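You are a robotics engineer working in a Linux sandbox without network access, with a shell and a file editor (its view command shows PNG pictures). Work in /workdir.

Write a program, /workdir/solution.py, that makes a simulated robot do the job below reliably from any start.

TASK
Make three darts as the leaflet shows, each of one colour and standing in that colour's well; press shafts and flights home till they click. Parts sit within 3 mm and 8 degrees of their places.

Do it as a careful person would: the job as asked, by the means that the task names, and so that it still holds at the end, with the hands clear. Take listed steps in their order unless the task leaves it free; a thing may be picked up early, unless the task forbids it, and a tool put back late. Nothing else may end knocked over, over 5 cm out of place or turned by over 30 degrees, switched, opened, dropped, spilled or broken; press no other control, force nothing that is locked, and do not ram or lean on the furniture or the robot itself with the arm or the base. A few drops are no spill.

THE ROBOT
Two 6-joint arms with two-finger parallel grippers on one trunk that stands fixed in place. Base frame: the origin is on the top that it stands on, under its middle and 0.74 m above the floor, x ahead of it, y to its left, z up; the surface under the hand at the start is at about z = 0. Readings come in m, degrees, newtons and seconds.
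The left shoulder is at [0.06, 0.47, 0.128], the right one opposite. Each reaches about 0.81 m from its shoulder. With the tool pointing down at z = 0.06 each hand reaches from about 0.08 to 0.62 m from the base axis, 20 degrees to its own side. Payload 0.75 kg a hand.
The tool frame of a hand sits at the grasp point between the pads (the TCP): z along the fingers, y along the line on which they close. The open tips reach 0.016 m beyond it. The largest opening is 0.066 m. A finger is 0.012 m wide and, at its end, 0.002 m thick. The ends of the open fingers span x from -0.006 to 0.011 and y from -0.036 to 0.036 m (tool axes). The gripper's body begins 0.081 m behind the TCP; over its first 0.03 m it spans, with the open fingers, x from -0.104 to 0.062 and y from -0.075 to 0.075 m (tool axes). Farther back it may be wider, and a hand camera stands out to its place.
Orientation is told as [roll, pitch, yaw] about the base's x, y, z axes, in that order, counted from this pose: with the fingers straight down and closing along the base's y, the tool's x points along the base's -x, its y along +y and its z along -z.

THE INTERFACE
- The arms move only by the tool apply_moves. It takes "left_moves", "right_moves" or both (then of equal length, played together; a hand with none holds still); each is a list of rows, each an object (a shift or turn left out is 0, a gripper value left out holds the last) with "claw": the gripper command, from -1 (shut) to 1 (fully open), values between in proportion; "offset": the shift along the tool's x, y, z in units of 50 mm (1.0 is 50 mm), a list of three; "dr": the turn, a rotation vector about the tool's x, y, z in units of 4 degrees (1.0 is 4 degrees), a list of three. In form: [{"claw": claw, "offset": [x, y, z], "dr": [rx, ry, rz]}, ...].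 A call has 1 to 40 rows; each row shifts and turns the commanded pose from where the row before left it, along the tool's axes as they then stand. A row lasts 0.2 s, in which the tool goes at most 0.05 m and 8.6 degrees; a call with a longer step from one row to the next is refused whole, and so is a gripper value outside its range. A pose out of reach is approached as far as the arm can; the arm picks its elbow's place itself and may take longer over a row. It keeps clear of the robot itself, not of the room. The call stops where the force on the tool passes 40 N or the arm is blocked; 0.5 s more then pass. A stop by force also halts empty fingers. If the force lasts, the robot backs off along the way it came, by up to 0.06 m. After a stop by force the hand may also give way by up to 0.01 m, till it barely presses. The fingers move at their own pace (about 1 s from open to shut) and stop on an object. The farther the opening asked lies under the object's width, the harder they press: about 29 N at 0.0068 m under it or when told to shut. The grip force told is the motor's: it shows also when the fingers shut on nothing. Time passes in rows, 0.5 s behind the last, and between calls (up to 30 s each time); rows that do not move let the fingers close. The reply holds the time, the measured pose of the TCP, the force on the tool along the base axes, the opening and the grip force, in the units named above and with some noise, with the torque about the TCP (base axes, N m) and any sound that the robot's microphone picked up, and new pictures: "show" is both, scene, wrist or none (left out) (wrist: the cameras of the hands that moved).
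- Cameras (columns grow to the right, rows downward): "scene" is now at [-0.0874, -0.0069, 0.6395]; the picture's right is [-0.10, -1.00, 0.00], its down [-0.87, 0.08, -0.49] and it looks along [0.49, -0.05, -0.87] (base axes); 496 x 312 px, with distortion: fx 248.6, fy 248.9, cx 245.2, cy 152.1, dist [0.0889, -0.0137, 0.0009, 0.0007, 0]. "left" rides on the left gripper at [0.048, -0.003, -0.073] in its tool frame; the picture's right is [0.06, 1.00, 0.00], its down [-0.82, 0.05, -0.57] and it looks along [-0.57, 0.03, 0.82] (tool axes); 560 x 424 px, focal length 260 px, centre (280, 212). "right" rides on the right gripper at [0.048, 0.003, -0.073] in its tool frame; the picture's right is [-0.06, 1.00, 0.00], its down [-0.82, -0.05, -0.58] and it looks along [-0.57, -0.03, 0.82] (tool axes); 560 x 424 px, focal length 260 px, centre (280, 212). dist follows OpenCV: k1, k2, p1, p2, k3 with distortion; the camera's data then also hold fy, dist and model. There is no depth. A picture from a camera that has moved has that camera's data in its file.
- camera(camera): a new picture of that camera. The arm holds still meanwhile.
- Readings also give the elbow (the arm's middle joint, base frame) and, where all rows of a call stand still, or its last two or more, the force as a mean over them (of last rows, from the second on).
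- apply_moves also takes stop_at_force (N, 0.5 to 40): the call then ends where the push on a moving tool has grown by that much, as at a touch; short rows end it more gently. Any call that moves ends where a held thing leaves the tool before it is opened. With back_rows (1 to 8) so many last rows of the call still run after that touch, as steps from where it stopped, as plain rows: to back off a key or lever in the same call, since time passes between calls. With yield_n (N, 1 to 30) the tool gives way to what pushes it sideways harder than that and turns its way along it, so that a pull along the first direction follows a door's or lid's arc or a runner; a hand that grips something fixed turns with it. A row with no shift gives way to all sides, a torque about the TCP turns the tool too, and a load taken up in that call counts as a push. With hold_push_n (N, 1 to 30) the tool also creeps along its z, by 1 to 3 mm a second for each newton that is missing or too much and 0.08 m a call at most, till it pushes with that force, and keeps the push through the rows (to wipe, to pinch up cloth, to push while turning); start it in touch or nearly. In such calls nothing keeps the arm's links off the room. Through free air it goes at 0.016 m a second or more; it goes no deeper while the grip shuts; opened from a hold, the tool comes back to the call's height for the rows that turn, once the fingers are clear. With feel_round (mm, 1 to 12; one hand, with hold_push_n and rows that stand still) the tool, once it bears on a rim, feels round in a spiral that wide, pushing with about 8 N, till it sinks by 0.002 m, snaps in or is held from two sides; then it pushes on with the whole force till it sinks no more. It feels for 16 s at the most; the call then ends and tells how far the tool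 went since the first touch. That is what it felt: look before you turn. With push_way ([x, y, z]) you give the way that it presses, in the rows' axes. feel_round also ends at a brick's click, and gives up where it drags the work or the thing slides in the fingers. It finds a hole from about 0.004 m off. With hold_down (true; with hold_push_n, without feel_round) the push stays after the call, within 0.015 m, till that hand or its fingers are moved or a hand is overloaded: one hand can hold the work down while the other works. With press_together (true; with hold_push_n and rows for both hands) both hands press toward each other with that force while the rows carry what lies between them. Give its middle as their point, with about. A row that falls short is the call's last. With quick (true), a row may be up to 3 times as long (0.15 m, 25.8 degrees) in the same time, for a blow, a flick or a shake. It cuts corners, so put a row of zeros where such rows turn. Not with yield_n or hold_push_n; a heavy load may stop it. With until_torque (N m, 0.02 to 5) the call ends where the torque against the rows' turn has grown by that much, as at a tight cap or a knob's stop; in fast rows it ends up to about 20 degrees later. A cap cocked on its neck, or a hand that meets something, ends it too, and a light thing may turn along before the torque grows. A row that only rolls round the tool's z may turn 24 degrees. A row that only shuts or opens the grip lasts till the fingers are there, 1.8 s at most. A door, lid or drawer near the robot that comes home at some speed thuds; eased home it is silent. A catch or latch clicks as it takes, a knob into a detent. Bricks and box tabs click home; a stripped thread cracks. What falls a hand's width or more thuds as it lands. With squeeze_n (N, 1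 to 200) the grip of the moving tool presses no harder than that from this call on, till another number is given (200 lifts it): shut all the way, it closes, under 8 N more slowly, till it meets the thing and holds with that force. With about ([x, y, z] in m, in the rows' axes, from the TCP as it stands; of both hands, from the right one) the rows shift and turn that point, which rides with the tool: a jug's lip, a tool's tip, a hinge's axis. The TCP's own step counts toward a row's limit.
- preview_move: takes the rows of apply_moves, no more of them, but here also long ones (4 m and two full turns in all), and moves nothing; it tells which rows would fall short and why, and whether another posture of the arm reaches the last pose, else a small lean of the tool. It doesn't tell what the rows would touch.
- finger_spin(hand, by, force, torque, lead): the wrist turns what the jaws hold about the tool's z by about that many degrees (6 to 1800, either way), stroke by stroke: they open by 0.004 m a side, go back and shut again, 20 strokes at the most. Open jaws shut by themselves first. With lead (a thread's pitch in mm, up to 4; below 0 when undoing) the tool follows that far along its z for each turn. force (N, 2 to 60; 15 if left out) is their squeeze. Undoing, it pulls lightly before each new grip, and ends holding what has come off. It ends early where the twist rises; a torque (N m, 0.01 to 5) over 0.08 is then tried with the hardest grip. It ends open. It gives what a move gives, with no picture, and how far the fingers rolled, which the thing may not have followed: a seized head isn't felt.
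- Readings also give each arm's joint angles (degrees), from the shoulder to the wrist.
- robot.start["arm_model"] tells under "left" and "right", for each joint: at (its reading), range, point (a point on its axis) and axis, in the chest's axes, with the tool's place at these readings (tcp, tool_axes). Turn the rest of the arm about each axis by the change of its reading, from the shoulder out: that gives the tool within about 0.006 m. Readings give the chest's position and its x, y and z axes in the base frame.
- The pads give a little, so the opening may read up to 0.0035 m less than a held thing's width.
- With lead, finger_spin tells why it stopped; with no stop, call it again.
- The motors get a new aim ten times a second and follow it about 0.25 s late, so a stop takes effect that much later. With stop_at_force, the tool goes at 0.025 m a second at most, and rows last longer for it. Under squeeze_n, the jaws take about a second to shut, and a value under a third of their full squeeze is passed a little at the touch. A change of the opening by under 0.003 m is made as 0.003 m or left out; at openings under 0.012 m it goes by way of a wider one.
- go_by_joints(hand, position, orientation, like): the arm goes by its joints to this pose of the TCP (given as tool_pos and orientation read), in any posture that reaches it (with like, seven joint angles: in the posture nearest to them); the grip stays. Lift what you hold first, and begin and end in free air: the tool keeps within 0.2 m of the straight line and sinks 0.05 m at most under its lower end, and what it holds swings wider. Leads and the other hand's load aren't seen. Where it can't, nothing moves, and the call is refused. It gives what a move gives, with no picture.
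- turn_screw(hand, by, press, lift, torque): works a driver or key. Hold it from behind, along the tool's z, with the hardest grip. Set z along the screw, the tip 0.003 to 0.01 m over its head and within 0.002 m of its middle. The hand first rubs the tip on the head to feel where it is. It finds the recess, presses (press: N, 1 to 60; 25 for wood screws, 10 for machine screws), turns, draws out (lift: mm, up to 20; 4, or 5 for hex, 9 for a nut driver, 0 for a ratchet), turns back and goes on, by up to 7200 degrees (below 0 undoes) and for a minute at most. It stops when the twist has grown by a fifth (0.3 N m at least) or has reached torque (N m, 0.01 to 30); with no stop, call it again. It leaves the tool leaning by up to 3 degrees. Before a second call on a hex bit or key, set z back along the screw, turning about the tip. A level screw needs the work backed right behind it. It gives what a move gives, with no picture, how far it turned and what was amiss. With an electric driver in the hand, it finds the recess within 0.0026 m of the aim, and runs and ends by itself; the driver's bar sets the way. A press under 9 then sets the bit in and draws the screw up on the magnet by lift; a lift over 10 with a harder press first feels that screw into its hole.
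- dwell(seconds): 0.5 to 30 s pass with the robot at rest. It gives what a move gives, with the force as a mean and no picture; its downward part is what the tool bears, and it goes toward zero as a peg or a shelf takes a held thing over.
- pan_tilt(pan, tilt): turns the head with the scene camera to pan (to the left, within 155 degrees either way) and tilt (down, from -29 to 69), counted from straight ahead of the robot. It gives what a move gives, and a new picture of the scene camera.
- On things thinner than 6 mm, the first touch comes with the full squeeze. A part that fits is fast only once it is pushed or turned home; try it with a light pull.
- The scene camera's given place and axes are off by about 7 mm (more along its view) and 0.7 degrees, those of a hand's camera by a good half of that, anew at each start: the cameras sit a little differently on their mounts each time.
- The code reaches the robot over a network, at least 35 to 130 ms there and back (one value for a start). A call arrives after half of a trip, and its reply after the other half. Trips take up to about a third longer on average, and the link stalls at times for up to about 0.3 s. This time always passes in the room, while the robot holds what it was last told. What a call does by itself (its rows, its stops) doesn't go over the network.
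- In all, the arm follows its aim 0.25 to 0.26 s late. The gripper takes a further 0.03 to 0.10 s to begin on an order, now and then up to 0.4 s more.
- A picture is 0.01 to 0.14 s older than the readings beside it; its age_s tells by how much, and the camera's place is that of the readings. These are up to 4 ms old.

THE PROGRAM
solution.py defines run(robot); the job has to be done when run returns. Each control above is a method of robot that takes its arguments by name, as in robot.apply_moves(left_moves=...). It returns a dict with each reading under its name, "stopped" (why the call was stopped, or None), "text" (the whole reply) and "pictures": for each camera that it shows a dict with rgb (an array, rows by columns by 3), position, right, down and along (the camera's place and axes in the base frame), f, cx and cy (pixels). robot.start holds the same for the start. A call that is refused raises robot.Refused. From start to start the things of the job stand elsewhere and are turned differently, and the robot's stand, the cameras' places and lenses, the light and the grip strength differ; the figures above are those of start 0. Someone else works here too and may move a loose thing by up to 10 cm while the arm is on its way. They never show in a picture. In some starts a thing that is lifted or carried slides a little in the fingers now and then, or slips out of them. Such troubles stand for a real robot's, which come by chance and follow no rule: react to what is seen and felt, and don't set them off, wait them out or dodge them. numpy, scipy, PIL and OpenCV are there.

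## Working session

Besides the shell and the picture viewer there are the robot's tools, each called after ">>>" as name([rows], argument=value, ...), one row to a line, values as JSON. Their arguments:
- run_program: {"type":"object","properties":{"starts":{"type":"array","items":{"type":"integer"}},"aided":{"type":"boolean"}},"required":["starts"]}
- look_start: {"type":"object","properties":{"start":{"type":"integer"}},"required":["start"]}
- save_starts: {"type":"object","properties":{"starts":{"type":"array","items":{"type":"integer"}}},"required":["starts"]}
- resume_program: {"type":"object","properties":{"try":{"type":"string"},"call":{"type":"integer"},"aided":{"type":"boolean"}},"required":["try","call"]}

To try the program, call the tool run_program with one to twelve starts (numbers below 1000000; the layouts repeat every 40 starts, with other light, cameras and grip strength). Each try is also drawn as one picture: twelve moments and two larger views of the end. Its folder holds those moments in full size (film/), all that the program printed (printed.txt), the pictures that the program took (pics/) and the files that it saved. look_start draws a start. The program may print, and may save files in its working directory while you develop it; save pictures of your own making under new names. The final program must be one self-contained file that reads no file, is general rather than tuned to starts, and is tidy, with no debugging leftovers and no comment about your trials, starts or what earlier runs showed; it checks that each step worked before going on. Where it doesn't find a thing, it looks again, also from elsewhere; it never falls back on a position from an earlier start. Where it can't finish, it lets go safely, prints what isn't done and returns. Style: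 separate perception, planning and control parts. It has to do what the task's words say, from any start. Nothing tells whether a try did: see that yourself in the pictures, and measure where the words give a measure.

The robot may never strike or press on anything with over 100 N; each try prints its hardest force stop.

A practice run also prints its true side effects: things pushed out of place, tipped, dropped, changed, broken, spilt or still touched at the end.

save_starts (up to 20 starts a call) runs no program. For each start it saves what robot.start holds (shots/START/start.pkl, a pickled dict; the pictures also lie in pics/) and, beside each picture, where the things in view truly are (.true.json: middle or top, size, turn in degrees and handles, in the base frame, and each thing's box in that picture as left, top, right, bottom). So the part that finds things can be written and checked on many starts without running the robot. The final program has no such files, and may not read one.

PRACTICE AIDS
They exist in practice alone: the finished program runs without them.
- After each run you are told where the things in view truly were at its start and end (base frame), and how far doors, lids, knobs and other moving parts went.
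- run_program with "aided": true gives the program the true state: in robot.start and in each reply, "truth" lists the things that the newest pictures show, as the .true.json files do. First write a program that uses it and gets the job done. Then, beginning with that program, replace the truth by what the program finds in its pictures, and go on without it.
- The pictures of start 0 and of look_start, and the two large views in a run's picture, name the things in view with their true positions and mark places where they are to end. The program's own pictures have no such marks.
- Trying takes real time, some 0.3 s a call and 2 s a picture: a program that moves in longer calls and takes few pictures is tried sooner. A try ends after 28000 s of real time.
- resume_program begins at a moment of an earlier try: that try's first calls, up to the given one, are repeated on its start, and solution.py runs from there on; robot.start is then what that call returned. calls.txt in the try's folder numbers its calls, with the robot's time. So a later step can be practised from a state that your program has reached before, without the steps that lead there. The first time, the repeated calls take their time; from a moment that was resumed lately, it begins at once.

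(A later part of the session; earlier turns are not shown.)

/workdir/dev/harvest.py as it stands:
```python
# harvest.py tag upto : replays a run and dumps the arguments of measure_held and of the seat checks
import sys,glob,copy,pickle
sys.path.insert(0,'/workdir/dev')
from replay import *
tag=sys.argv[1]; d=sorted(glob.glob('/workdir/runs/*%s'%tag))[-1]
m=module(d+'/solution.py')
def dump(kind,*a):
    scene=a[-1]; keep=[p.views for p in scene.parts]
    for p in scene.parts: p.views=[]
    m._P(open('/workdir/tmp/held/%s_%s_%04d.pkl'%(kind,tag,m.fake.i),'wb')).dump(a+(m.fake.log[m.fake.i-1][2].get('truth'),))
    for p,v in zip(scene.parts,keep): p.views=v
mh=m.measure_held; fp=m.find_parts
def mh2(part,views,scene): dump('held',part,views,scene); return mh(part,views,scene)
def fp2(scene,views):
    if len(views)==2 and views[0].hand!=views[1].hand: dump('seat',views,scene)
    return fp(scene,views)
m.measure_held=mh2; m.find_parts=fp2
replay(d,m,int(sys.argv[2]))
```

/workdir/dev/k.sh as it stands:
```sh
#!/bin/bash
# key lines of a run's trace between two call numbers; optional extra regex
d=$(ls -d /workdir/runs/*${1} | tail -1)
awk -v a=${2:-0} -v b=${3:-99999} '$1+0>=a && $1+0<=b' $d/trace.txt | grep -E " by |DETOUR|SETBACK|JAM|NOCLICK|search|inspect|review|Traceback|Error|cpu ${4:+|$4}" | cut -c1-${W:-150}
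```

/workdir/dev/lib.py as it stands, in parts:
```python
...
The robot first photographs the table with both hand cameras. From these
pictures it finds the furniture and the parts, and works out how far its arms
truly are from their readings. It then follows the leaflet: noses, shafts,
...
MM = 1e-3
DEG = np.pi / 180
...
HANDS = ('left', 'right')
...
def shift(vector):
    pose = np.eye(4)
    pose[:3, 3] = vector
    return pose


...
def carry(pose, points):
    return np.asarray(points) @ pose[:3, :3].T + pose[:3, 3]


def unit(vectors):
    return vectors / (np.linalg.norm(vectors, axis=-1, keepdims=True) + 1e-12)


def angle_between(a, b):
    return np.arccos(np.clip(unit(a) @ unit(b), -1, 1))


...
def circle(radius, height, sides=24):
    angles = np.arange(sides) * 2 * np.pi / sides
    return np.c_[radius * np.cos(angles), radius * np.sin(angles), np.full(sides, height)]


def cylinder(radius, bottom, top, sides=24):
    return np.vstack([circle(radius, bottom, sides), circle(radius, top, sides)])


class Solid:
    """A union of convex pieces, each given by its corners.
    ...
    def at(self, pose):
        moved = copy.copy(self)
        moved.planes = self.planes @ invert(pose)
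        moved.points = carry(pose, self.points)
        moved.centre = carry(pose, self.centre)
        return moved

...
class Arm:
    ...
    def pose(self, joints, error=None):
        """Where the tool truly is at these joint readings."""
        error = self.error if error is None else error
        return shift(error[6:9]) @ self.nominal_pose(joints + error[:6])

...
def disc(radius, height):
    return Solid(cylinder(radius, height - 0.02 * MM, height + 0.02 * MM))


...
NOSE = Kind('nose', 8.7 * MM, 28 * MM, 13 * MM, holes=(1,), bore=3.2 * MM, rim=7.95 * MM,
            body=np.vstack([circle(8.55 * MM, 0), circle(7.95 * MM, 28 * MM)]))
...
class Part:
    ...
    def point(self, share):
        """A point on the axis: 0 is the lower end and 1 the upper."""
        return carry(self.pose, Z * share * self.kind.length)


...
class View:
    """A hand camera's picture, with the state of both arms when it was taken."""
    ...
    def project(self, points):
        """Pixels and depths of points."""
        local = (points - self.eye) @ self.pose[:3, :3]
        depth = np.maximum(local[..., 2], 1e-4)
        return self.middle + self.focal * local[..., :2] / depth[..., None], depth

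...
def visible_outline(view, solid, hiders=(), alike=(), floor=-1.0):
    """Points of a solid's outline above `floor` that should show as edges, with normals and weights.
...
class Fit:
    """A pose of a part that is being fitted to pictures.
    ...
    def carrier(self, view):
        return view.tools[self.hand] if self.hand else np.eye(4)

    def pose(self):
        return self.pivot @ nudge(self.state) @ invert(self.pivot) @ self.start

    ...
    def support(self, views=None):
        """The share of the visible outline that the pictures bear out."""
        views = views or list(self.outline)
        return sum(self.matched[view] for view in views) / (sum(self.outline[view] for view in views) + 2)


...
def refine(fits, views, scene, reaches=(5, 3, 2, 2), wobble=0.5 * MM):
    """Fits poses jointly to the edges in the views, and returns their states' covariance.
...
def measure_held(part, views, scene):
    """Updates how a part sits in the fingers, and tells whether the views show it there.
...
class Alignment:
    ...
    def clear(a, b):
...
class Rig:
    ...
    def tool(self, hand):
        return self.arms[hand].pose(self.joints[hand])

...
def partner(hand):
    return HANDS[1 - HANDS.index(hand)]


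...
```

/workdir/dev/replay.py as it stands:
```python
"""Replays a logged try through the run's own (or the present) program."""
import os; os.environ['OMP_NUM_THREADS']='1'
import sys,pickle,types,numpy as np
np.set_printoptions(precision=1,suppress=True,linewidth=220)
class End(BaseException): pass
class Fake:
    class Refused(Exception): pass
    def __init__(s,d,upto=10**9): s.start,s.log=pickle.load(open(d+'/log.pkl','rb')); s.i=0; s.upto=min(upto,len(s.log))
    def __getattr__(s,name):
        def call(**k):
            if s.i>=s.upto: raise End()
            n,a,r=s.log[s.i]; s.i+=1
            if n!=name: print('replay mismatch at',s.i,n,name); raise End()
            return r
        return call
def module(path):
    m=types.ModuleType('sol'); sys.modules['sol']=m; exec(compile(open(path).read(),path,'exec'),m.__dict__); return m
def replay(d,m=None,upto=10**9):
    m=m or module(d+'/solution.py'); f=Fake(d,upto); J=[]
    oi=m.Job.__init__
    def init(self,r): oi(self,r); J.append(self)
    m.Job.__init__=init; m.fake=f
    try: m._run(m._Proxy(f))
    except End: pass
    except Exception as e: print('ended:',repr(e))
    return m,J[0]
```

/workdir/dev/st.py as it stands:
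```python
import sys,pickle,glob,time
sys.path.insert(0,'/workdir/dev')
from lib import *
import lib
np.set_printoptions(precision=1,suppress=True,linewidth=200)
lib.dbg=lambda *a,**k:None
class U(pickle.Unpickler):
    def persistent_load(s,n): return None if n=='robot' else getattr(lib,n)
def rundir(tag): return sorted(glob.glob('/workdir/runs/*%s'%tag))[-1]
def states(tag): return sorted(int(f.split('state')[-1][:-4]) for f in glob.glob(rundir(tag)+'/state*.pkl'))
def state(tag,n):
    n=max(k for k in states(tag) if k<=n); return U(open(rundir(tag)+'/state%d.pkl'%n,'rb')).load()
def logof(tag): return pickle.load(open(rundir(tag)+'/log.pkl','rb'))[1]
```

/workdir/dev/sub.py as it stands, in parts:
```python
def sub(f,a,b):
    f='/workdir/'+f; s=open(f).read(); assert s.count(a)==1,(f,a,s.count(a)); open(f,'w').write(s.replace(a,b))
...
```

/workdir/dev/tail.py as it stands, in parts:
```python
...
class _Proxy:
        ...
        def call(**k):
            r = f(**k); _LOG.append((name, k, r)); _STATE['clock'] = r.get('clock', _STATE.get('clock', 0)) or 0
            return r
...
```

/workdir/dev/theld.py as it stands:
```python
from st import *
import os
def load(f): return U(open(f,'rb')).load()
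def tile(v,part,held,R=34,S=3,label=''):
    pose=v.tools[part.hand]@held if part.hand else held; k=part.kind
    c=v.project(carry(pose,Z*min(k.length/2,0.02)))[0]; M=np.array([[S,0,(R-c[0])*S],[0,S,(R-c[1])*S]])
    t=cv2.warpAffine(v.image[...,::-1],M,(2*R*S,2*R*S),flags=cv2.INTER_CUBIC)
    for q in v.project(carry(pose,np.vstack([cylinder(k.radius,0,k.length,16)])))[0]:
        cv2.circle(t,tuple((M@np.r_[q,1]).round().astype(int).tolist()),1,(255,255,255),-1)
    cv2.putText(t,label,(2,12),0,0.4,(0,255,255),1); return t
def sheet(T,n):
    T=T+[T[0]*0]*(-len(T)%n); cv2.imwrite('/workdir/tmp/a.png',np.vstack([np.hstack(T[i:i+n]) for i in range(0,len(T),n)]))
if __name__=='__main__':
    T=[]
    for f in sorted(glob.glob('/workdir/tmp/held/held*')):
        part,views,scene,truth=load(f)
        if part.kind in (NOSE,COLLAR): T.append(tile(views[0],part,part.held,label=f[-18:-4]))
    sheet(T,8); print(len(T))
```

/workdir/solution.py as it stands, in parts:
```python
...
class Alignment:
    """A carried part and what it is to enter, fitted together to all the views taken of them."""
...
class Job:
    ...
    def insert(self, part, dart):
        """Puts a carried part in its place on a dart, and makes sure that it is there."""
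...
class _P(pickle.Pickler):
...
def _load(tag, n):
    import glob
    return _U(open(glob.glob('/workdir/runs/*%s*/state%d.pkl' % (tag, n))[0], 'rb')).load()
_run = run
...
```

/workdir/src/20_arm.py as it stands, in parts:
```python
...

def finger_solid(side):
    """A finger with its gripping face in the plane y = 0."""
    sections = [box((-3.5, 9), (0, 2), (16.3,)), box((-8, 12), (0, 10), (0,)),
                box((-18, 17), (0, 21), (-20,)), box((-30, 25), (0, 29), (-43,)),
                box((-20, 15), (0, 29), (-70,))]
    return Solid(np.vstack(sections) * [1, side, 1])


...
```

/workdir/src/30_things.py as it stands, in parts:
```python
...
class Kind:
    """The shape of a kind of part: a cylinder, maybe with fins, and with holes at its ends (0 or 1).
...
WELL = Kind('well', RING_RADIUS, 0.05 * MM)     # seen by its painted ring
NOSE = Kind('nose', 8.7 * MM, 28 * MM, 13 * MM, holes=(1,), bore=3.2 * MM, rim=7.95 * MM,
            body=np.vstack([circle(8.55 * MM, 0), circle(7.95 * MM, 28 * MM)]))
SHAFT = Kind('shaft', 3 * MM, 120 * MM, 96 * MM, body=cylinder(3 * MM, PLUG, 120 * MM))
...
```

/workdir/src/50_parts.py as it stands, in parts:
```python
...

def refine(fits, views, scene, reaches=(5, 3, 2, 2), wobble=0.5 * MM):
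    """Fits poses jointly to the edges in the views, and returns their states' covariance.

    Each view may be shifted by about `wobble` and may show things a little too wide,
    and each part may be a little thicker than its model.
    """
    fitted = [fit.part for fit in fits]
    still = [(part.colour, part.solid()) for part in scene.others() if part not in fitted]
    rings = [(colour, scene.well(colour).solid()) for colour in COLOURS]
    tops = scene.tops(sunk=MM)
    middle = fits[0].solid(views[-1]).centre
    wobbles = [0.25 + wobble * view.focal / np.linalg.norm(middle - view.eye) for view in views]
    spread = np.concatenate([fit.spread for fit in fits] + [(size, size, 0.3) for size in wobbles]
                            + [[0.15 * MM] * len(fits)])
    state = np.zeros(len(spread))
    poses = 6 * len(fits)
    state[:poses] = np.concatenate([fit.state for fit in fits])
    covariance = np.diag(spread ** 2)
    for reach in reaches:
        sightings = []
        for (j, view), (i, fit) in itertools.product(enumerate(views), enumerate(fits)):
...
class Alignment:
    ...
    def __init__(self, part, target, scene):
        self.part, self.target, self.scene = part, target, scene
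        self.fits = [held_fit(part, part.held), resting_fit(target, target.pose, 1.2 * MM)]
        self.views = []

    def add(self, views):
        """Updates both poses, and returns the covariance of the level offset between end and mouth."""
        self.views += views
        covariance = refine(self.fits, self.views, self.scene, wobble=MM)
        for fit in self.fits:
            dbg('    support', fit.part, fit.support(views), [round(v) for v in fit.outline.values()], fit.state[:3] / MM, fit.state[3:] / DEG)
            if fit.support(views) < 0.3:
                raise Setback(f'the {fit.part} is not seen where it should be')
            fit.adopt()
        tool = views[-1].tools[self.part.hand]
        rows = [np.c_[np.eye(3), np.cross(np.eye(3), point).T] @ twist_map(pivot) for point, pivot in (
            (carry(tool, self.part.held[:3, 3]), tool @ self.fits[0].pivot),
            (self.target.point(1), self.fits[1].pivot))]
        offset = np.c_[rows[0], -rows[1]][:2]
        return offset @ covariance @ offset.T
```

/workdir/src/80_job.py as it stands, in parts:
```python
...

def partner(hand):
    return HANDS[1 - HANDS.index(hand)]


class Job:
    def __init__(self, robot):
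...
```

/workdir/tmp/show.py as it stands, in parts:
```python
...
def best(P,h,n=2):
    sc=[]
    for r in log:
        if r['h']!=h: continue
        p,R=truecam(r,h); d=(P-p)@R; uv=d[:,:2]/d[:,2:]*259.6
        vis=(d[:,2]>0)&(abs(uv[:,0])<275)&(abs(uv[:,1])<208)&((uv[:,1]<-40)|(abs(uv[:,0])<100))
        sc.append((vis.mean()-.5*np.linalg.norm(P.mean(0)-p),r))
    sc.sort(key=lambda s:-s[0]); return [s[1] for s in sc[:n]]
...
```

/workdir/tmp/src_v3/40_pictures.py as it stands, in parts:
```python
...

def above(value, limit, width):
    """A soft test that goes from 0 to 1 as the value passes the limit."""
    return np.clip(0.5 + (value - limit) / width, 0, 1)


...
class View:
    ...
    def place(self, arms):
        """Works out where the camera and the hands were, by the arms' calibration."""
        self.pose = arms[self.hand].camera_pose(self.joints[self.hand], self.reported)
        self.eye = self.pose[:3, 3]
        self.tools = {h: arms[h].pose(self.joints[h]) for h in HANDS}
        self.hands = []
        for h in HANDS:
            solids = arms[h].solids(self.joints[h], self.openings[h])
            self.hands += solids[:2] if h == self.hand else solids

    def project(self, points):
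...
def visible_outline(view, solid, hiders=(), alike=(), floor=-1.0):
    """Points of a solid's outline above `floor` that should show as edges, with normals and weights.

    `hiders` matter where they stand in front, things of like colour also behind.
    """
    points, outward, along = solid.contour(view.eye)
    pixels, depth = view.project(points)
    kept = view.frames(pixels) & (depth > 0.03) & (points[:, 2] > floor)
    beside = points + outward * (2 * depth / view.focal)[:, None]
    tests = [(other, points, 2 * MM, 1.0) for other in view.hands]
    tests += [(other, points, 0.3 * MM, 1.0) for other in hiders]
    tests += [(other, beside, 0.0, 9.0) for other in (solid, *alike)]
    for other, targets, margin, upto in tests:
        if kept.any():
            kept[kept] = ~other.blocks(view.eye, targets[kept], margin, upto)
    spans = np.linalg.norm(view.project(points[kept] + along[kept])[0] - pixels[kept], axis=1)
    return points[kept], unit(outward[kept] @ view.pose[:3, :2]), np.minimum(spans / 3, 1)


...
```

View /workdir/tmp/a.png

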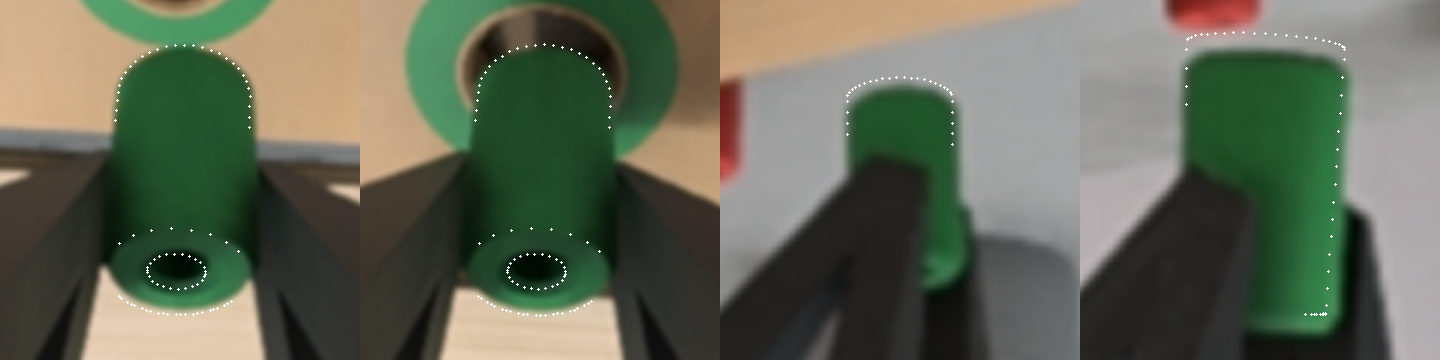

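```bash
cd /workdir; cat > tmp/g.py <<'EOF'
from st import *
T=[]
for tag in ('028_start8','028_start0','028_start2','028_start3','028_start5','028_start7'):
    log=logof(tag); row=[]
    for n in states(tag):
        s=state(tag,n)
        if len(s)<4 or s[1].kind is not NOSE: continue
        job,part,goal,station=s; h=partner(part.hand)
        for m in range(n-16,n+1):
            r=log[m-1][2]
            if h not in r.get('pictures',{}) or part.hand not in r['pictures']: continue
            v=View(r,h,job.arms,job.rig.gains[h]); pose=v.tools[part.hand]@part.held
            mid=carry(pose,Z*14*MM); d=unit(v.eye-mid); ax=pose[:3,2]; side=unit(np.cross(ax,d))
            if abs(d@ax)>0.33 or pose[2,3]<0.05: continue
            u,w=np.meshgrid(np.arange(-130,130)*0.1*MM,np.arange(330,-50,-1)*0.1*MM)
            px=v.project(pose[:3,3]+u[...,None]*side+w[...,None]*ax)[0]
            t=cv2.remap(np.ascontiguousarray(r['pictures'][h]['rgb'][...,::-1]),px.astype(np.float32),None,cv2.INTER_CUBIC)
            t[::10,[40,220]]=255; t[[50,330],::10]=255
            cv2.putText(t,'%s %d dip%.0f d%.0f'%(tag[-1],m,np.arcsin(d@ax)/DEG,np.linalg.norm(v.eye-mid)/MM),(2,14),0,0.5,(0,255,255),1); row.append((np.linalg.norm(v.eye-mid),t))
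    T+=[t for _,t in sorted(row,key=lambda e:e[0])[:2]]
T=T[:10]; T+=[T[0]*0]*(-len(T)%5); cv2.imwrite('/workdir/tmp/a.png',np.vstack([np.hstack(T[i:i+5]) for i in range(0,len(T),5)]))
EOF
dev/py tmp/g.py
```

```text
(no output)
```

View /workdir/tmp/a.png

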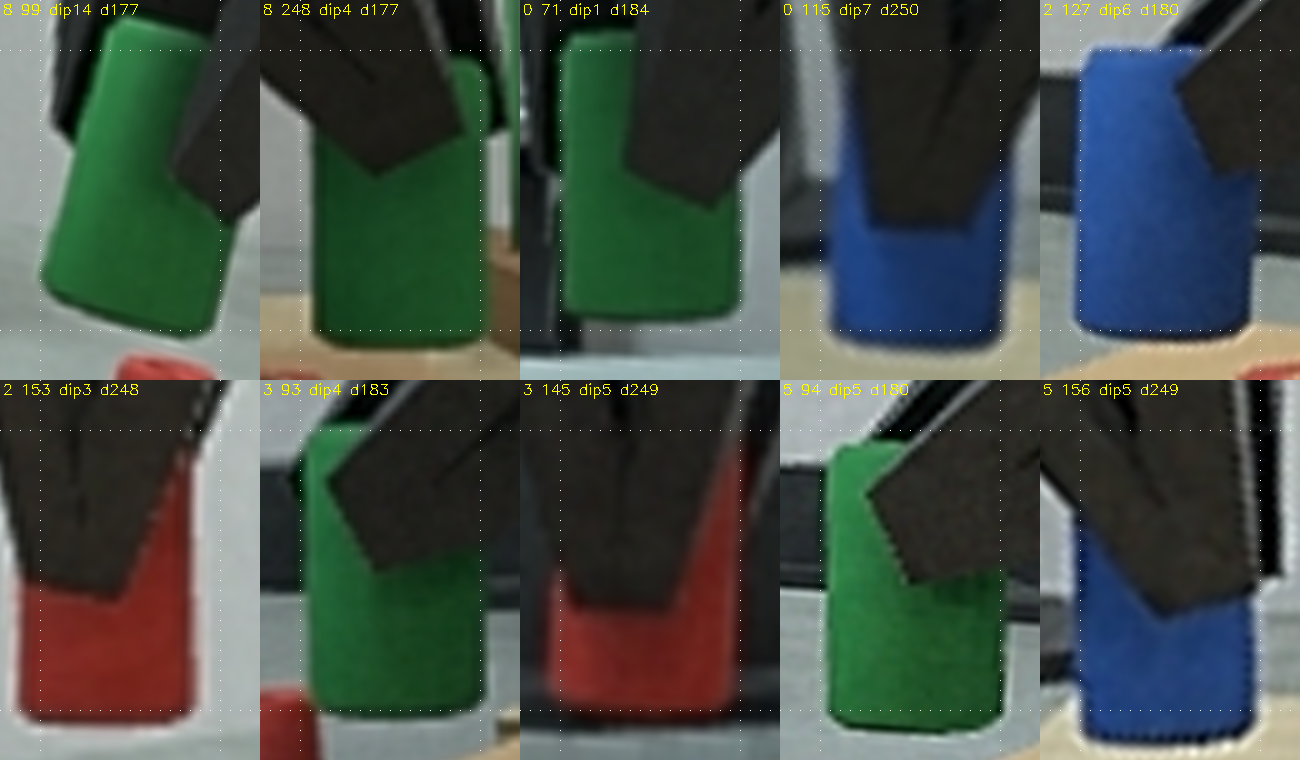

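```bash
cd /workdir/dev; for s in 8 0 2 5; do timeout 280 ./py harvest.py 028_start$s 270 >/dev/null 2>&1 & [ $s = 0 -o $s = 5 ] && wait; done; ls ../tmp/held | grep -c held_028; cat > ../tmp/g.py <<'EOF'
from theld import *
lib.dbg=lambda *a,**k: out.append(a)
out=[]
data=[load(f) for f in sorted(glob.glob('/workdir/tmp/held/held*'))]
data=[d for d in data if d[0].kind.name=='nose']
def model(r,c,rim,rb):
    return Solid(np.vstack([circle(rb*MM,0),circle(r*MM,c*MM),circle(r*MM,(28-c)*MM),circle(rim*MM,28*MM)]),spacing=2*MM)
old=lib.NOSE.painted
for name,m,rim in [('old',old,7.95)]+[((r,c,rim,rb),model(r,c,rim,rb),rim) for r,c,rim,rb in ((8.75,1,7.95,7.9),(8.55,1,7.95,7.8),(8.55,1,7.6,7.6),(8.4,1,7.7,7.6),(8.7,1.2,7.6,7.5))]:
    E=[]
    for part,views,scene,truth in data:
        part.kind.painted=m; part.kind.rims[1]=disc(rim*MM,28*MM)
        h0=part.held.copy(); tool=views[0].tools[part.hand]
        T=[t for t in truth if 'nose' in t['name'] and part.colour in t['name']]
        if not T: continue
        T=T[0]['tilt']; out.clear(); measure_held(part,views,scene)
        E.append((out[1][1],out[1][2],abs(angle_between((tool@part.held)[:3,2],Z)/DEG-T))); part.held=h0
    E=np.array(E); print(name,len(E),'support %.3f min %.2f doubt %.3f tilt err %.2f max %.1f'%(E[:,0].mean(),E[:,0].min(),E[:,1].mean(),E[:,2].mean(),E[:,2].max()))
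EOF
./py ../tmp/g.py
```

```text
29
old 60 support 0.779 min 0.52 doubt 0.193 tilt err 4.72 max 169.7
(8.75, 1, 7.95, 7.9) 60 support 0.800 min 0.55 doubt 0.164 tilt err 4.51 max 171.3
(8.55, 1, 7.95, 7.8) 60 support 0.807 min 0.49 doubt 0.167 tilt err 4.39 max 171.0
(8.55, 1, 7.6, 7.6) 60 support 0.792 min 0.61 doubt 0.165 tilt err 4.57 max 171.0
(8.4, 1, 7.7, 7.6) 60 support 0.810 min 0.65 doubt 0.172 tilt err 4.72 max 170.8
(8.7, 1.2, 7.6, 7.5) 60 support 0.779 min 0.58 doubt 0.159 tilt err 4.55 max 171.2
```

```bash
cd /workdir/dev; cat > ../tmp/g.py <<'EOF'
from theld import *
lib.dbg=lambda *a,**k: out.append(a)
out=[]
fs=sorted(glob.glob('/workdir/tmp/held/held*'))
data=[(f,load(f)) for f in fs]
data=[d for d in data if d[1][0].kind.name=='nose']
def model(r,c,rim,rb):
    return Solid(np.vstack([circle(rb*MM,0),circle(r*MM,c*MM),circle(r*MM,(28-c)*MM),circle(rim*MM,28*MM)]),spacing=2*MM)
old=lib.NOSE.painted
for name,m,rim,bore in [('old',old,7.95,3.2)]+[((r,c,rim,rb,bore),model(r,c,rim,rb),rim,bore) for r,c,rim,rb,bore in ((8.75,1,7.95,7.9,3.2),(8.6,1,7.8,7.7,3.2),(8.6,1,7.8,7.7,3.0),(8.6,1,7.8,7.7,3.4),(8.6,1,8.1,7.7,3.2),(8.5,0.8,7.7,7.7,3.2),(8.6,1.4,7.8,7.4,3.2))]:
    E=[]
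    for f,(part,views,scene,truth) in data:
        part.kind.painted=m; part.kind.rims[1]=disc(rim*MM,28*MM); part.kind.mouths[1]=disc(bore*MM,27.6*MM)
        h0=part.held.copy(); tool=views[0].tools[part.hand]
        T=[t for t in truth if 'nose' in t['name'] and part.colour in t['name']]
        if not T: continue
        T=T[0]['tilt']; out.clear(); measure_held(part,views,scene)
        if T>90: 
            if name=='old': print(f,T)
            part.held=h0; continue
        E.append((out[1][1],out[1][2],abs(angle_between((tool@part.held)[:3,2],Z)/DEG-T))); part.held=h0
    E=np.array(E); print(name,len(E),'support %.3f min %.2f doubt %.3f tilt err %.2f max %.1f'%(E[:,0].mean(),E[:,0].min(),E[:,1].mean(),E[:,2].mean(),E[:,2].max()))
EOF
./py ../tmp/g.py
```

```text
/workdir/tmp/held/held_026_start3_0070.pkl 176
old 59 support 0.778 min 0.52 doubt 0.192 tilt err 1.93 max 16.5
(8.75, 1, 7.95, 7.9, 3.2) 59 support 0.799 min 0.55 doubt 0.163 tilt err 1.68 max 13.4
(8.6, 1, 7.8, 7.7, 3.2) 59 support 0.807 min 0.62 doubt 0.166 tilt err 1.76 max 14.5
(8.6, 1, 7.8, 7.7, 3.0) 59 support 0.794 min 0.60 doubt 0.164 tilt err 1.79 max 14.5
(8.6, 1, 7.8, 7.7, 3.4) 59 support 0.808 min 0.54 doubt 0.167 tilt err 1.48 max 14.5
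(8.6, 1, 8.1, 7.7, 3.2) 59 support 0.803 min 0.48 doubt 0.168 tilt err 1.47 max 11.1
(8.5, 0.8, 7.7, 7.7, 3.2) 59 support 0.800 min 0.63 doubt 0.167 tilt err 1.75 max 16.3
(8.6, 1.4, 7.8, 7.4, 3.2) 59 support 0.809 min 0.61 doubt 0.164 tilt err 1.72 max 14.2
```

```bash
cd /workdir; cat > dev/al.py <<'EOF'
# al.py tag R call... : overlays of carried part and target at saved states
from st import *
tag=sys.argv[1]; R=int(sys.argv[2]); log=logof(tag); T=[]
for n in map(int,sys.argv[3:]):
    job,part,goal,station=state(tag,n)
    for h in HANDS:
        if h not in log[n-1][2]['pictures']: continue
        v=View(log[n-1][2],h,job.arms,job.rig.gains[h]); pose=v.tools[part.hand]@part.held
        c=v.project(goal.target.point(1))[0]; S=150/R
        M=np.array([[S,0,(R-c[0])*S],[0,S,(R-c[1])*S]]); t=cv2.warpAffine(np.ascontiguousarray(log[n-1][2]['pictures'][h]['rgb'][...,::-1]),M,(300,300),flags=cv2.INTER_CUBIC)
        for so,col in ((part.kind.painted.at(pose),(255,255,255)),(goal.target.kind.painted.at(goal.target.pose),(0,255,255))):
            for q in v.project(visible_outline(v,so)[0])[0]: cv2.circle(t,tuple((M@np.r_[q,1]).round().astype(int).tolist()),1,col,-1)
        cv2.putText(t,'%d %s'%(n,h[0]),(2,14),0,0.5,(0,255,255),1); T.append(t)
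T+=[T[0]*0]*(-len(T)%4); cv2.imwrite('/workdir/tmp/a.png',np.vstack([np.hstack(T[i:i+4]) for i in range(0,len(T),4)]))
EOF
dev/py dev/al.py 028_start8 40 642 669 693 720; W=170 dev/k.sh 028_start8 620 670 "line up|support" | head -24
```

```text
 627 904.0     support blue flight 0.80 [9, 66] [ 1.3 -0.1  0.3] [-0.1  0.3  0.2]
 627 904.0     support blue shaft 0.95 [71] [1.5 1.6 0.1] [ 1.2 -0.3 -0. ]
 627 904.0   line up [-3.7 -1.7 29.2] lean 0.5 sd [0.2 3.5] | err [-1.1 -3.4 -0.9] t1 | err [ 1.8  1.3 -1.1] t0 REL [-2.9 -4.7  0.2]
 635 918.4     support blue flight 0.65 [9, 67, 9, 66] [ 1.1 -0.   0.2] [-0.1  0.3  0.9]
 635 918.4     support blue shaft 0.94 [71, 75] [1.8 1.8 0.2] [ 1.  -0.8 -0. ]
 635 918.4   line up [ 0.6 -1.5  3.7] lean 0.3 sd [0.1 3.1] | err [-0.4 -3.1 -1.3] t1 | err [ 1.6  1.9 -1. ] t0 REL [-2.  -5.  -0.3]
 638 923.6     support blue flight 0.38 [9, 67, 8, 66, 10, 67] [1.1 0.3 0.4] [-0.2  0.2  1.3]
 638 923.6     support blue shaft 0.85 [71, 75, 82] [-0.2  3.6  1.2] [ 1.1 -0.6 -0. ]
 638 923.6   line up [ 2.4 -3.7  1.4] lean 0.4 sd [0.1 0.2] | err [-0.2 -3.8 -1.7] t1 | err [-0.3  3.5 -0. ] t0 REL [ 0.1 -7.3 -1.6]
 642 929.9     support blue flight 0.41 [9, 66, 8, 65, 10, 69, 10, 65] [1.1 0.5 0.7] [-0.5  0.3  1.9]
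 642 929.9     support blue shaft 0.75 [70, 75, 82, 84] [-0.4  4.1  1.3] [ 1.  -0.8 -0. ]
 642 929.9   line up [ 0.  -0.3  4.9] lean 0.3 sd [0.1 0.2] | err [ 0.1 -3.  -1. ] t1 | err [-0.6  4.   0.1] t0 REL [ 0.7 -7.  -1.1]
 649 936.6     support blue flight 0.74 [6, 54] [-0.3 -0.1 -0.3] [-0.  -0.  -0.2]
 649 936.6     support blue shaft 0.94 [80] [ 2.2 -1.3  0.2] [-1.2  1.9  0. ]
 649 936.6   JAM blue flight
 657 954.5     support blue flight 0.78 [10, 69] [ 0.3 -0.1  0.5] [ 0.3  0.2 -0.2]
 657 954.5     support blue shaft 0.95 [73] [ 0.2  0.1 -0.3] [ 0.9 -1.9  0. ]
 657 954.5   line up [ 3.7  0.4 26.9] lean 1.0 sd [0.2 3.5] | err [-1.5 -1.9 -0.2] t1 | err [ 1.8  3.1 -0.1] t0 REL [-3.3 -5.  -0.1]
 662 963.6     support blue flight 0.64 [11, 69, 11, 67] [ 0.1 -0.   0.6] [ 0.6 -0.8  0.6]
 662 963.6     support blue shaft 0.93 [72, 73] [ 0.3  0.1 -0.3] [ 1.4 -1.7  0. ]
 662 963.6   line up [-0.3  0.3  4.4] lean 1.1 sd [0.1 3.2] | err [-1.3 -2.4  0.3] t0 | err [ 2.1  2.7 -0.1] t0 REL [-3.3 -5.1  0.4]
 665 968.7     support blue flight 0.51 [11, 74, 11, 71, 11, 66] [-0.1  0.  -0.3] [ 0.1 -1.5  3.6]
 665 968.7     support blue shaft 0.93 [3, 72, 73, 75] [ 0.1  1.3 -0.8] [ 1.2 -1.8 -0. ]
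 665 968.7   line up [-0.6 -1.8  2.7] lean 2.0 sd [0.1 0.2] | err [-1.6 -1.7 -0.9] t0 | err [ 1.8  4.1 -0.6] t0 REL [-3.4 -5.8 -0.4]
```

View /workdir/tmp/a.png

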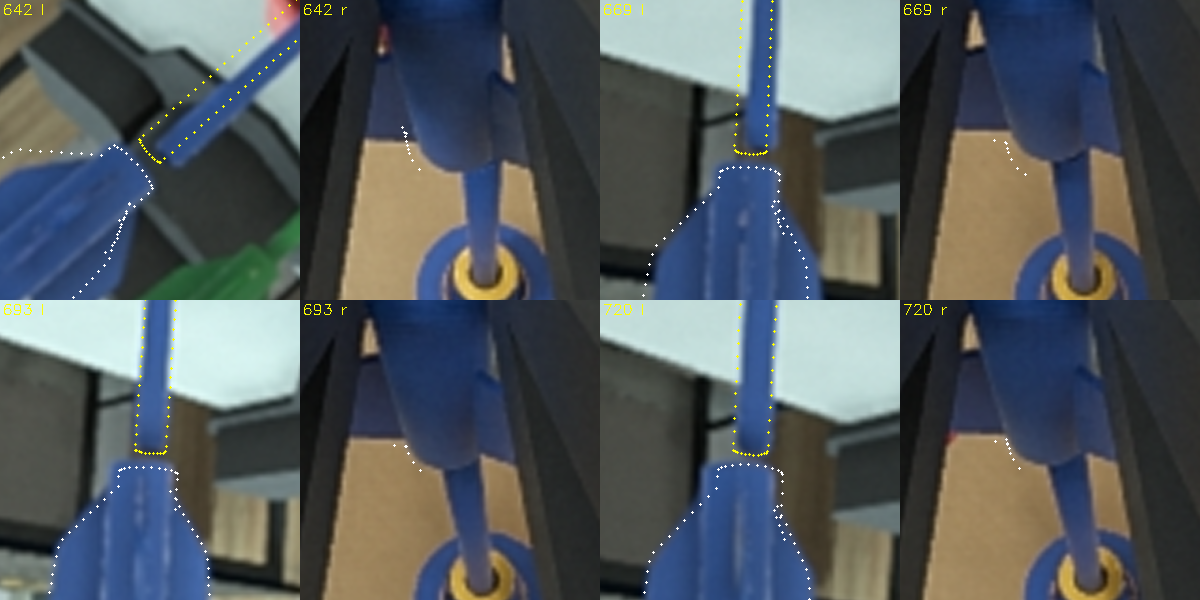

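```bash
cd /workdir/dev; cat replay.py | head -40; cat > harvest2.py <<'EOF'
# harvest2.py tag upto : dumps each Alignment (as made) with the list of its batches of views
import sys,glob,copy,pickle,os
sys.path.insert(0,'/workdir/dev')
from replay import *
tag=sys.argv[1]; d=sorted(glob.glob('/workdir/runs/*%s'%tag))[-1]
m=module(d+'/solution.py'); os.makedirs('/workdir/tmp/align',exist_ok=True)
init,add=m.Alignment.__init__,m.Alignment.add
def init2(self,part,target,scene):
    keep=[p.views for p in scene.parts]
    for p in scene.parts: p.views=[]
    import io; b=io.BytesIO(); m._P(b).dump((part,target,scene)); self.blob=b.getvalue(); self.batches=[]; self.n=m.fake.i
    for p,v in zip(scene.parts,keep): p.views=v
    init(self,part,target,scene)
def add2(self,views):
    self.batches.append((m.fake.i,views,m.fake.log[m.fake.i-1][2].get('truth')))
    m._P(open('/workdir/tmp/align/%s_%04d_%s.pkl'%(tag,self.n,self.part.kind.name),'wb')).dump((self.blob,self.batches))
    return add(self,views)
m.Alignment.__init__=init2; m.Alignment.add=add2
replay(d,m,int(sys.argv[2]))
EOF
(timeout 560 ./py harvest2.py 028_start8 1010; timeout 560 ./py harvest2.py 028_start2 560; timeout 560 ./py harvest2.py 028_start7 530) >/dev/null 2>&1 & (timeout 560 ./py harvest2.py 028_start0 820; timeout 560 ./py harvest2.py 028_start5 720; timeout 560 ./py harvest2.py 028_start3 420) >/dev/null 2>&1; wait; ls ../tmp/align | wc -l; du -sh ../tmp/align; df -h /workdir | tail -1
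```

```text
"""Replays a logged try through the run's own (or the present) program."""
import os; os.environ['OMP_NUM_THREADS']='1'
import sys,pickle,types,numpy as np
np.set_printoptions(precision=1,suppress=True,linewidth=220)
class End(BaseException): pass
class Fake:
    class Refused(Exception): pass
    def __init__(s,d,upto=10**9): s.start,s.log=pickle.load(open(d+'/log.pkl','rb')); s.i=0; s.upto=min(upto,len(s.log))
    def __getattr__(s,name):
        def call(**k):
            if s.i>=s.upto: raise End()
            n,a,r=s.log[s.i]; s.i+=1
            if n!=name: print('replay mismatch at',s.i,n,name); raise End()
            return r
        return call
def module(path):
    m=types.ModuleType('sol'); sys.modules['sol']=m; exec(compile(open(path).read(),path,'exec'),m.__dict__); return m
def replay(d,m=None,upto=10**9):
    m=m or module(d+'/solution.py'); f=Fake(d,upto); J=[]
    oi=m.Job.__init__
    def init(self,r): oi(self,r); J.append(self)
    m.Job.__init__=init; m.fake=f
    try: m._run(m._Proxy(f))
    except End: pass
    except Exception as e: print('ended:',repr(e))
    return m,J[0]
97
385M	../tmp/align
/dev/vda        252G   16G   66G  20% /
```

```bash
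cd /workdir/dev; cat > talign.py <<'EOF'
from st import *
import io,os
def load(f):
    blob,batches=U(open(f,'rb')).load(); return (*U(io.BytesIO(blob)).load(),batches)
def single(view,fit,point,scene,other):
    """where a fitted part's point truly shows in one view: a shift across the line of sight"""
    pose=fit.carrier(view)@fit.pose(); d=unit(point-view.eye); side=unit(np.cross(Z,d)); up=np.cross(d,side)
    piv=shift(point); piv[:3,:3]=np.c_[side,up,d]; best=None
    for s in (-3,0,3):
        f=Fit(fit.part,shift(side*s*MM)@pose,piv,np.array([4*MM,4*MM,1e-6,1e-6,1e-6,1.5*DEG]))
        sc=copy.copy(scene); o=copy.copy(other.part); o.pose=other.carrier(view)@other.pose(); sc.parts=[p for p in scene.parts if p is not other.part]+[o]
        refine([f],[view],sc,(4,3,2,2),wobble=0)
        m=sum(f.matched.values())
        if best is None or m>best[0]: best=(m,s*MM+f.state[0],f.support())
    return best,side
def test(f,verbose=False):
    part,target,scene,batches=load(f); al=Alignment(part,target,scene); R=[]
    for n,views,truth in batches:
        try: cov=al.add(views)
        except Setback as e: R.append(None); break
        end=carry(views[0].tools[part.hand],part.held[:3,3]); mouth=target.point(1); row=[]
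        if verbose or n==batches[-1][0]:
          for v in views:
            a,side=single(v,al.fits[0],end,scene,al.fits[1]); b,_=single(v,al.fits[1],mouth,scene,al.fits[0])
            row.append(((a[1]-b[1])/MM if min(a[0],b[0])>6 and min(a[2],b[2])>0.5 else np.nan,a[0],b[0]))
        R.append((row,[x.support(views) for x in al.fits],np.sqrt(np.linalg.eigvalsh(cov))[1]/MM,(end-mouth)/MM))
        if verbose: print(n,np.array(row).ravel(),'sup %.2f %.2f sd %.1f'%(*R[-1][1],R[-1][2]),R[-1][3],al.fits[0].state[3:]/DEG)
    return R
if __name__=='__main__':
    if len(sys.argv)>1 and sys.argv[1]=='-v':
        for k in sys.argv[2:]: test(glob.glob('/workdir/tmp/align/*%s*'%k)[0],True)
        sys.exit()
    for kind in ('nose','shaft','collar','flight'):
        E=[]; bad=[]
        for f in sorted(glob.glob('/workdir/tmp/align/*%s.pkl'%kind)):
            R=test(f); tag=f.split('start')[-1][:6]
            if R[-1] is None: bad.append(tag+'!'); continue
            row,sup,sd,off=R[-1]; E.append((row[0][0],row[1][0],*sup,sd))
            if np.nanmax(np.abs([row[0][0],row[1][0],0]))>0.9: bad.append('%s(%.1f,%.1f)'%(tag,row[0][0],row[1][0]))
        E=np.array(E); print(kind,len(E),'own n%d rms %.2f | watcher n%d rms %.2f | support %.2f %.2f sd %.2f'%(np.isfinite(E[:,0]).sum(),np.sqrt(np.nanmean(E[:,0]**2)),np.isfinite(E[:,1]).sum(),np.sqrt(np.nanmean(E[:,1]**2)),*E[:,2:].mean(0)),*bad)
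EOF
time ./py talign.py 2>&1 | grep -v -i warn; ./py talign.py -v start8_0657 start8_0627
```

```text
nose 32 own n32 rms 0.16 | watcher n15 rms 0.63 | support 0.79 0.91 sd 0.29 2_0069(-0.2,-1.5) 7_0109(-0.1,-1.3) 8_0140! 8_0158!
shaft 18 own n6 rms 3.75 | watcher n18 rms 0.31 | support 0.95 0.73 sd 0.20 3_0173(-3.3,-0.3) 3_0204(2.0,-0.5) 5_0287(-6.0,-0.1) 7_0195(-1.7,0.3) 8_0409(-5.5,0.1)
collar 20 own n20 rms 0.31 | watcher n6 rms 0.45 | support 0.77 0.96 sd 0.36 7_0370(0.2,-1.0)
flight 25 own n10 rms 0.44 | watcher n23 rms 0.70 | support 0.66 0.94 sd 1.00 0_0673(-0.0,1.6) 0_0795(-1.0,0.0) 2_0486(0.1,1.1) 7_0414(0.5,1.0) 8_0588(nan,1.0) 8_0657(nan,-1.5) 8_0706(nan,-1.5)
657 [ nan  6.7  0.3  0.3 63.7 71. ] sup 0.78 0.95 sd 3.5 [ 3.7  0.4 26.9] [ 0.3  0.2 -0.2]
662 [ nan  9.1  0.   0.2 44.3 71.1] sup 0.64 0.93 sd 3.2 [-0.3  0.3  4.4] [ 0.6 -0.8  0.6]
665 [ nan  7.2  0.  -1.6 46.5 73.7] sup 0.51 0.93 sd 0.2 [-0.6 -1.8  2.7] [ 0.1 -1.5  3.6]
669 [ nan  7.2  0.  -1.5 44.2 74.9] sup 0.59 0.96 sd 0.1 [-0.2 -0.2  4.5] [-0.4 -1.7  4.6]
627 [ nan  5.   0.   0.  59.9 70.7] sup 0.80 0.95 sd 3.5 [-3.7 -1.7 29.2] [-0.1  0.3  0.2]
635 [ nan  5.   0.   0.3 48.3 73.3] sup 0.65 0.94 sd 3.1 [ 0.6 -1.5  3.7] [-0.1  0.3  0.9]
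638 [ nan  5.2  0.   nan 36.2 80.2] sup 0.38 0.85 sd 0.2 [ 2.4 -3.7  1.4] [-0.2  0.2  1.3]
642 [ nan  8.5  0.   nan 33.9 80.8] sup 0.41 0.75 sd 0.2 [ 0.  -0.3  4.9] [-0.5  0.3  1.9]
real	0m23.545s
user	0m27.363s
sys	0m0.144s
```

```bash
cd /workdir; cat > tmp/e.py <<'EOF'
from sub import *
sub('src/40_pictures.py','''        self.hands = []
        for h in HANDS:
            solids = arms[h].solids(self.joints[h], self.openings[h])
            self.hands += solids[:2] if h == self.hand else solids
''','''        own, other = (arms[h].solids(self.joints[h], self.openings[h]) for h in (self.hand, partner(self.hand)))
        self.hands = own[:2] + other        # what it may see of the robot: its own fingers, and the other arm
''')
sub('src/40_pictures.py','''    tests = [(other, points, 2 * MM, 1.0) for other in view.hands]
    tests += [(other, points, 0.3 * MM, 1.0) for other in hiders]
''','''    tests = [(other, points, OWN, 1.0) for other in view.hands[:2]]
    tests += [(other, points, 2 * MM, 1.0) for other in view.hands[2:]]
    tests += [(other, points, 0.3 * MM, 1.0) for other in hiders]
''')
sub('src/40_pictures.py','def above(','OWN = 2 * MM\n\n\ndef above(')
sub('src/80_job.py','''def partner(hand):
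    return HANDS[1 - HANDS.index(hand)]


''','')
sub('src/20_arm.py','''def finger_solid(side):''','''def partner(hand):
    return HANDS[1 - HANDS.index(hand)]


def finger_solid(side):''')
sub('src/30_things.py','''NOSE = Kind('nose', 8.7 * MM, 28 * MM, 13 * MM, holes=(1,), bore=3.2 * MM, rim=7.95 * MM,
            body=np.vstack([circle(8.55 * MM, 0), circle(7.95 * MM, 28 * MM)]))''','''NOSE = Kind('nose', 8.7 * MM, 28 * MM, 13 * MM, holes=(1,), bore=3.35 * MM, rim=8 * MM,
            body=np.vstack([circle(7.7 * MM, 0), cylinder(8.65 * MM, MM, 27 * MM), circle(8 * MM, 28 * MM)]))''')
sub('dev/talign.py',"    blob,batches=U(open(f,'rb')).load(); return (*U(io.BytesIO(blob)).load(),batches)","""    blob,batches=U(open(f,'rb')).load()
    for _,views,_ in batches:
        for v in views:
            if v.hand=='right': v.hands=v.hands[-2:]+v.hands[:-2]
    return (*U(io.BytesIO(blob)).load(),batches)
if 'SET' in os.environ: exec(os.environ['SET'],lib.__dict__)""")
EOF
dev/py tmp/e.py; dev/build.sh; cd dev; for m in 2 0.8 0.3 -0.3; do echo OWN $m; SET="OWN=$m*MM" ./py talign.py 2>&1 | grep -E "^(nose|shaft|collar|flight)" > ../tmp/o$m.txt & [ $m = 0.8 -o $m = -0.3 ] && wait; done; cat ../tmp/o{2,0.8,0.3,-0.3}.txt | cut -c1-260
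```

```text
OWN 2
OWN 0.8
OWN 0.3
OWN -0.3
nose 33 own n33 rms 0.21 | watcher n18 rms 0.42 | support 0.78 0.92 sd 0.28 2_0069(0.0,-1.1) 7_0109(-0.1,-1.1) 8_0140!
shaft 18 own n8 rms 3.79 | watcher n18 rms 0.28 | support 0.95 0.75 sd 0.20 3_0173(-2.3,-0.2) 5_0245(-3.9,-0.1) 5_0287(-5.8,-0.2) 7_0229(-5.5,0.2) 8_0409(-5.3,0.2)
collar 20 own n20 rms 0.31 | watcher n6 rms 0.45 | support 0.77 0.96 sd 0.36 7_0370(0.2,-1.0)
flight 25 own n10 rms 0.44 | watcher n23 rms 0.70 | support 0.66 0.94 sd 1.00 0_0673(-0.0,1.6) 0_0795(-1.0,0.0) 2_0486(0.1,1.1) 7_0414(0.5,1.0) 8_0588(nan,1.0) 8_0657(nan,-1.5) 8_0706(nan,-1.5)
nose 33 own n33 rms 0.20 | watcher n17 rms 0.40 | support 0.78 0.92 sd 0.27 2_0069(-0.2,-1.1) 7_0109(-0.1,-1.0) 8_0158!
shaft 18 own n7 rms 3.82 | watcher n18 rms 0.28 | support 0.95 0.73 sd 0.20 3_0173(-2.2,-0.2) 5_0287(-5.9,-0.2) 7_0229(-5.6,0.1) 8_0409(-5.4,0.2)
collar 20 own n20 rms 0.33 | watcher n6 rms 1.07 | support 0.77 0.96 sd 0.38 0_0408(-1.0,nan) 7_0370(0.5,-2.6)
flight 24 own n10 rms 0.38 | watcher n23 rms 0.54 | support 0.67 0.95 sd 0.46 2_0486(0.1,1.1) 7_0414(0.5,1.0) 8_0588! 8_0657(nan,-1.4) 8_0706(nan,-1.3) 8_0990(0.9,0.2)
nose 34 own n34 rms 0.18 | watcher n17 rms 0.39 | support 0.77 0.92 sd 0.26 2_0069(-0.3,-1.2)
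shaft 18 own n7 rms 3.83 | watcher n18 rms 0.27 | support 0.94 0.73 sd 0.19 3_0173(-2.2,-0.2) 5_0287(-6.0,-0.2) 7_0229(-5.6,0.1) 8_0409(-5.5,0.2)
collar 20 own n20 rms 0.33 | watcher n6 rms 0.23 | support 0.77 0.96 sd 0.37 0_0408(-1.0,nan)
flight 24 own n11 rms 0.32 | watcher n23 rms 0.54 | support 0.67 0.95 sd 0.36 2_0486(0.1,1.1) 7_0414(0.5,1.0) 8_0588! 8_0657(nan,-1.2) 8_0706(nan,-1.2)
nose 32 own n32 rms 0.16 | watcher n18 rms 0.40 | support 0.79 0.92 sd 0.26 2_0069(-0.3,-1.2) 7_0109(-0.2,-1.0) 8_0140! 8_0158!
shaft 18 own n6 rms 3.50 | watcher n18 rms 0.28 | support 0.94 0.72 sd 0.19 3_0173(-2.1,-0.3) 5_0287(-5.9,-0.2) 7_0229(-5.7,0.1)
collar 20 own n20 rms 0.32 | watcher n5 rms 0.23 | support 0.77 0.95 sd 0.38 0_0408(-1.0,nan)
flight 24 own n13 rms 0.44 | watcher n22 rms 0.49 | support 0.66 0.95 sd 0.36 2_0486(0.1,1.1) 8_0588! 8_0657(1.2,-1.5) 8_0706(nan,-1.2)
```

```bash
cd /workdir; cat > tmp/e.py <<'EOF'
from sub import *
sub('src/40_pictures.py','OWN = 2 * MM\n','OWN = 0.3 * MM\nW_OWN, W_OTHER, SWING, DROP = MM, MM, 4 * DEG, 0\n')
P='src/50_parts.py'
sub(P,'''def refine(fits, views, scene, reaches=(5, 3, 2, 2), wobble=0.5 * MM):
    """Fits poses jointly to the edges in the views, and returns their states' covariance.

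    Each view may be shifted by about `wobble` and may show things a little too wide,
    and each part may be a little thicker than its model.
    """
''','''def refine(fits, views, scene, reaches=(5, 3, 2, 2), wobble=1):
    """Fits poses jointly to the edges in the views, and returns their states' covariance.

    Each view may be a little shifted, most of all one from the hand that watches another's
    load. It may show things a little too wide, and each part may be a little thicker than its model.
    """
''')
sub(P,'''    wobbles = [0.25 + wobble * view.focal / np.linalg.norm(middle - view.eye) for view in views]
''','''    wobbles = [0.25 + wobble * (0.5 * MM if not fits[0].hand else W_OWN if fits[0].hand == view.hand else W_OTHER)
               * view.focal / np.linalg.norm(middle - view.eye) for view in views]
''')
sub(P,'''        self.views += views
        covariance = refine(self.fits, self.views, self.scene, wobble=MM)
''','''        if DROP:
            self.views = self.views[:1] + [view for view in self.views[1:] if view.hand != self.part.hand and np.linalg.norm(view.eye - views[1].eye) > 0.02]
        self.views += views
        covariance = refine(self.fits, self.views, self.scene)
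''')
sub(P,'''        self.views = []

    def add''','''        self.fits[0].spread[4] = SWING
        self.views = []

    def add''')
EOF
dev/py tmp/e.py; dev/build.sh; cd dev; cat > cmp.sh <<'EOF'
#!/bin/bash
# cmp.sh script "SET1" "SET2" ...
s=$1; shift; i=0
for x in "$@"; do i=$((i+1)); (echo "== $x"; SET="$x" ./py $s 2>&1 | grep -v -i -E "warn|nanm") > ../tmp/c$i.txt & [ $((i%2)) = 0 ] && wait; done; wait
for k in $(seq $i); do cut -c1-${W:-220} ../tmp/c$k.txt; done
EOF
chmod +x cmp.sh; ./cmp.sh talign.py "W_OWN=0.4*MM" "W_OWN=0.4*MM;W_OTHER=2*MM" "W_OWN=0.4*MM;W_OTHER=2*MM;DROP=1" "W_OWN=0.4*MM;W_OTHER=2*MM;DROP=1;SWING=2*DEG" 
```

```text
== W_OWN=0.4*MM
nose 34 own n33 rms 0.16 | watcher n17 rms 0.43 | support 0.80 0.92 sd 0.26 2_0069(-0.1,-1.2) 7_0109(-0.2,-1.1)
shaft 18 own n6 rms 3.43 | watcher n18 rms 0.28 | support 0.94 0.74 sd 0.19 0_0268(0.9,0.7) 3_0173(-2.1,-0.2) 5_0287(-5.8,-0.2) 7_0229(-5.5,0.1)
collar 20 own n20 rms 0.33 | watcher n6 rms 0.16 | support 0.80 0.95 sd 0.41 0_0408(-1.0,nan)
flight 25 own n16 rms 0.27 | watcher n24 rms 0.38 | support 0.68 0.93 sd 0.35 2_0486(0.1,1.1)
== W_OWN=0.4*MM;W_OTHER=2*MM
nose 34 own n34 rms 0.15 | watcher n18 rms 0.47 | support 0.79 0.92 sd 0.26 2_0069(-0.2,-1.1) 7_0109(-0.2,-0.9) 8_0121(-0.1,1.1)
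shaft 18 own n6 rms 3.47 | watcher n18 rms 0.30 | support 0.94 0.72 sd 0.19 0_0268(1.0,0.8) 3_0173(-2.1,-0.2) 5_0287(-5.9,-0.2) 7_0195(0.9,0.2) 7_0229(-5.5,0.1)
collar 20 own n20 rms 0.33 | watcher n6 rms 0.23 | support 0.80 0.95 sd 0.42 0_0408(-1.0,nan)
flight 24 own n15 rms 0.26 | watcher n23 rms 0.59 | support 0.69 0.95 sd 0.36 0_0673(0.0,1.6) 2_0486(0.1,1.2) 8_0588! 8_0627(nan,-1.5)
== W_OWN=0.4*MM;W_OTHER=2*MM;DROP=1
nose 34 own n33 rms 0.18 | watcher n18 rms 0.42 | support 0.80 0.91 sd 0.42 7_0109(-0.2,-1.3)
shaft 18 own n7 rms 3.92 | watcher n18 rms 0.15 | support 0.94 0.76 sd 0.23 0_0300(-6.0,-0.1) 3_0173(-2.1,-0.2) 5_0287(-6.0,-0.2) 7_0229(-5.5,0.1)
collar 20 own n20 rms 0.22 | watcher n6 rms 0.49 | support 0.81 0.95 sd 0.57 7_0370(0.3,1.1)
flight 24 own n15 rms 0.32 | watcher n23 rms 0.49 | support 0.70 0.93 sd 0.40 0_0673(0.1,1.0) 2_0486(0.1,1.4) 7_0414(-0.1,-1.0) 8_0588!
== W_OWN=0.4*MM;W_OTHER=2*MM;DROP=1;SWING=2*DEG
nose 34 own n34 rms 0.19 | watcher n18 rms 0.44 | support 0.80 0.91 sd 0.42 7_0109(-0.2,-1.2)
shaft 18 own n8 rms 3.69 | watcher n18 rms 0.16 | support 0.94 0.75 sd 0.23 0_0300(-6.1,-0.1) 3_0173(-2.1,-0.2) 5_0287(-6.0,-0.2) 7_0229(-5.5,0.2)
collar 20 own n20 rms 0.23 | watcher n6 rms 0.43 | support 0.81 0.96 sd 0.56
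flight 24 own n15 rms 0.28 | watcher n23 rms 0.49 | support 0.70 0.93 sd 0.41 0_0673(0.1,1.0) 2_0486(0.1,1.4) 7_0414(-0.1,-1.1) 8_0588!
```

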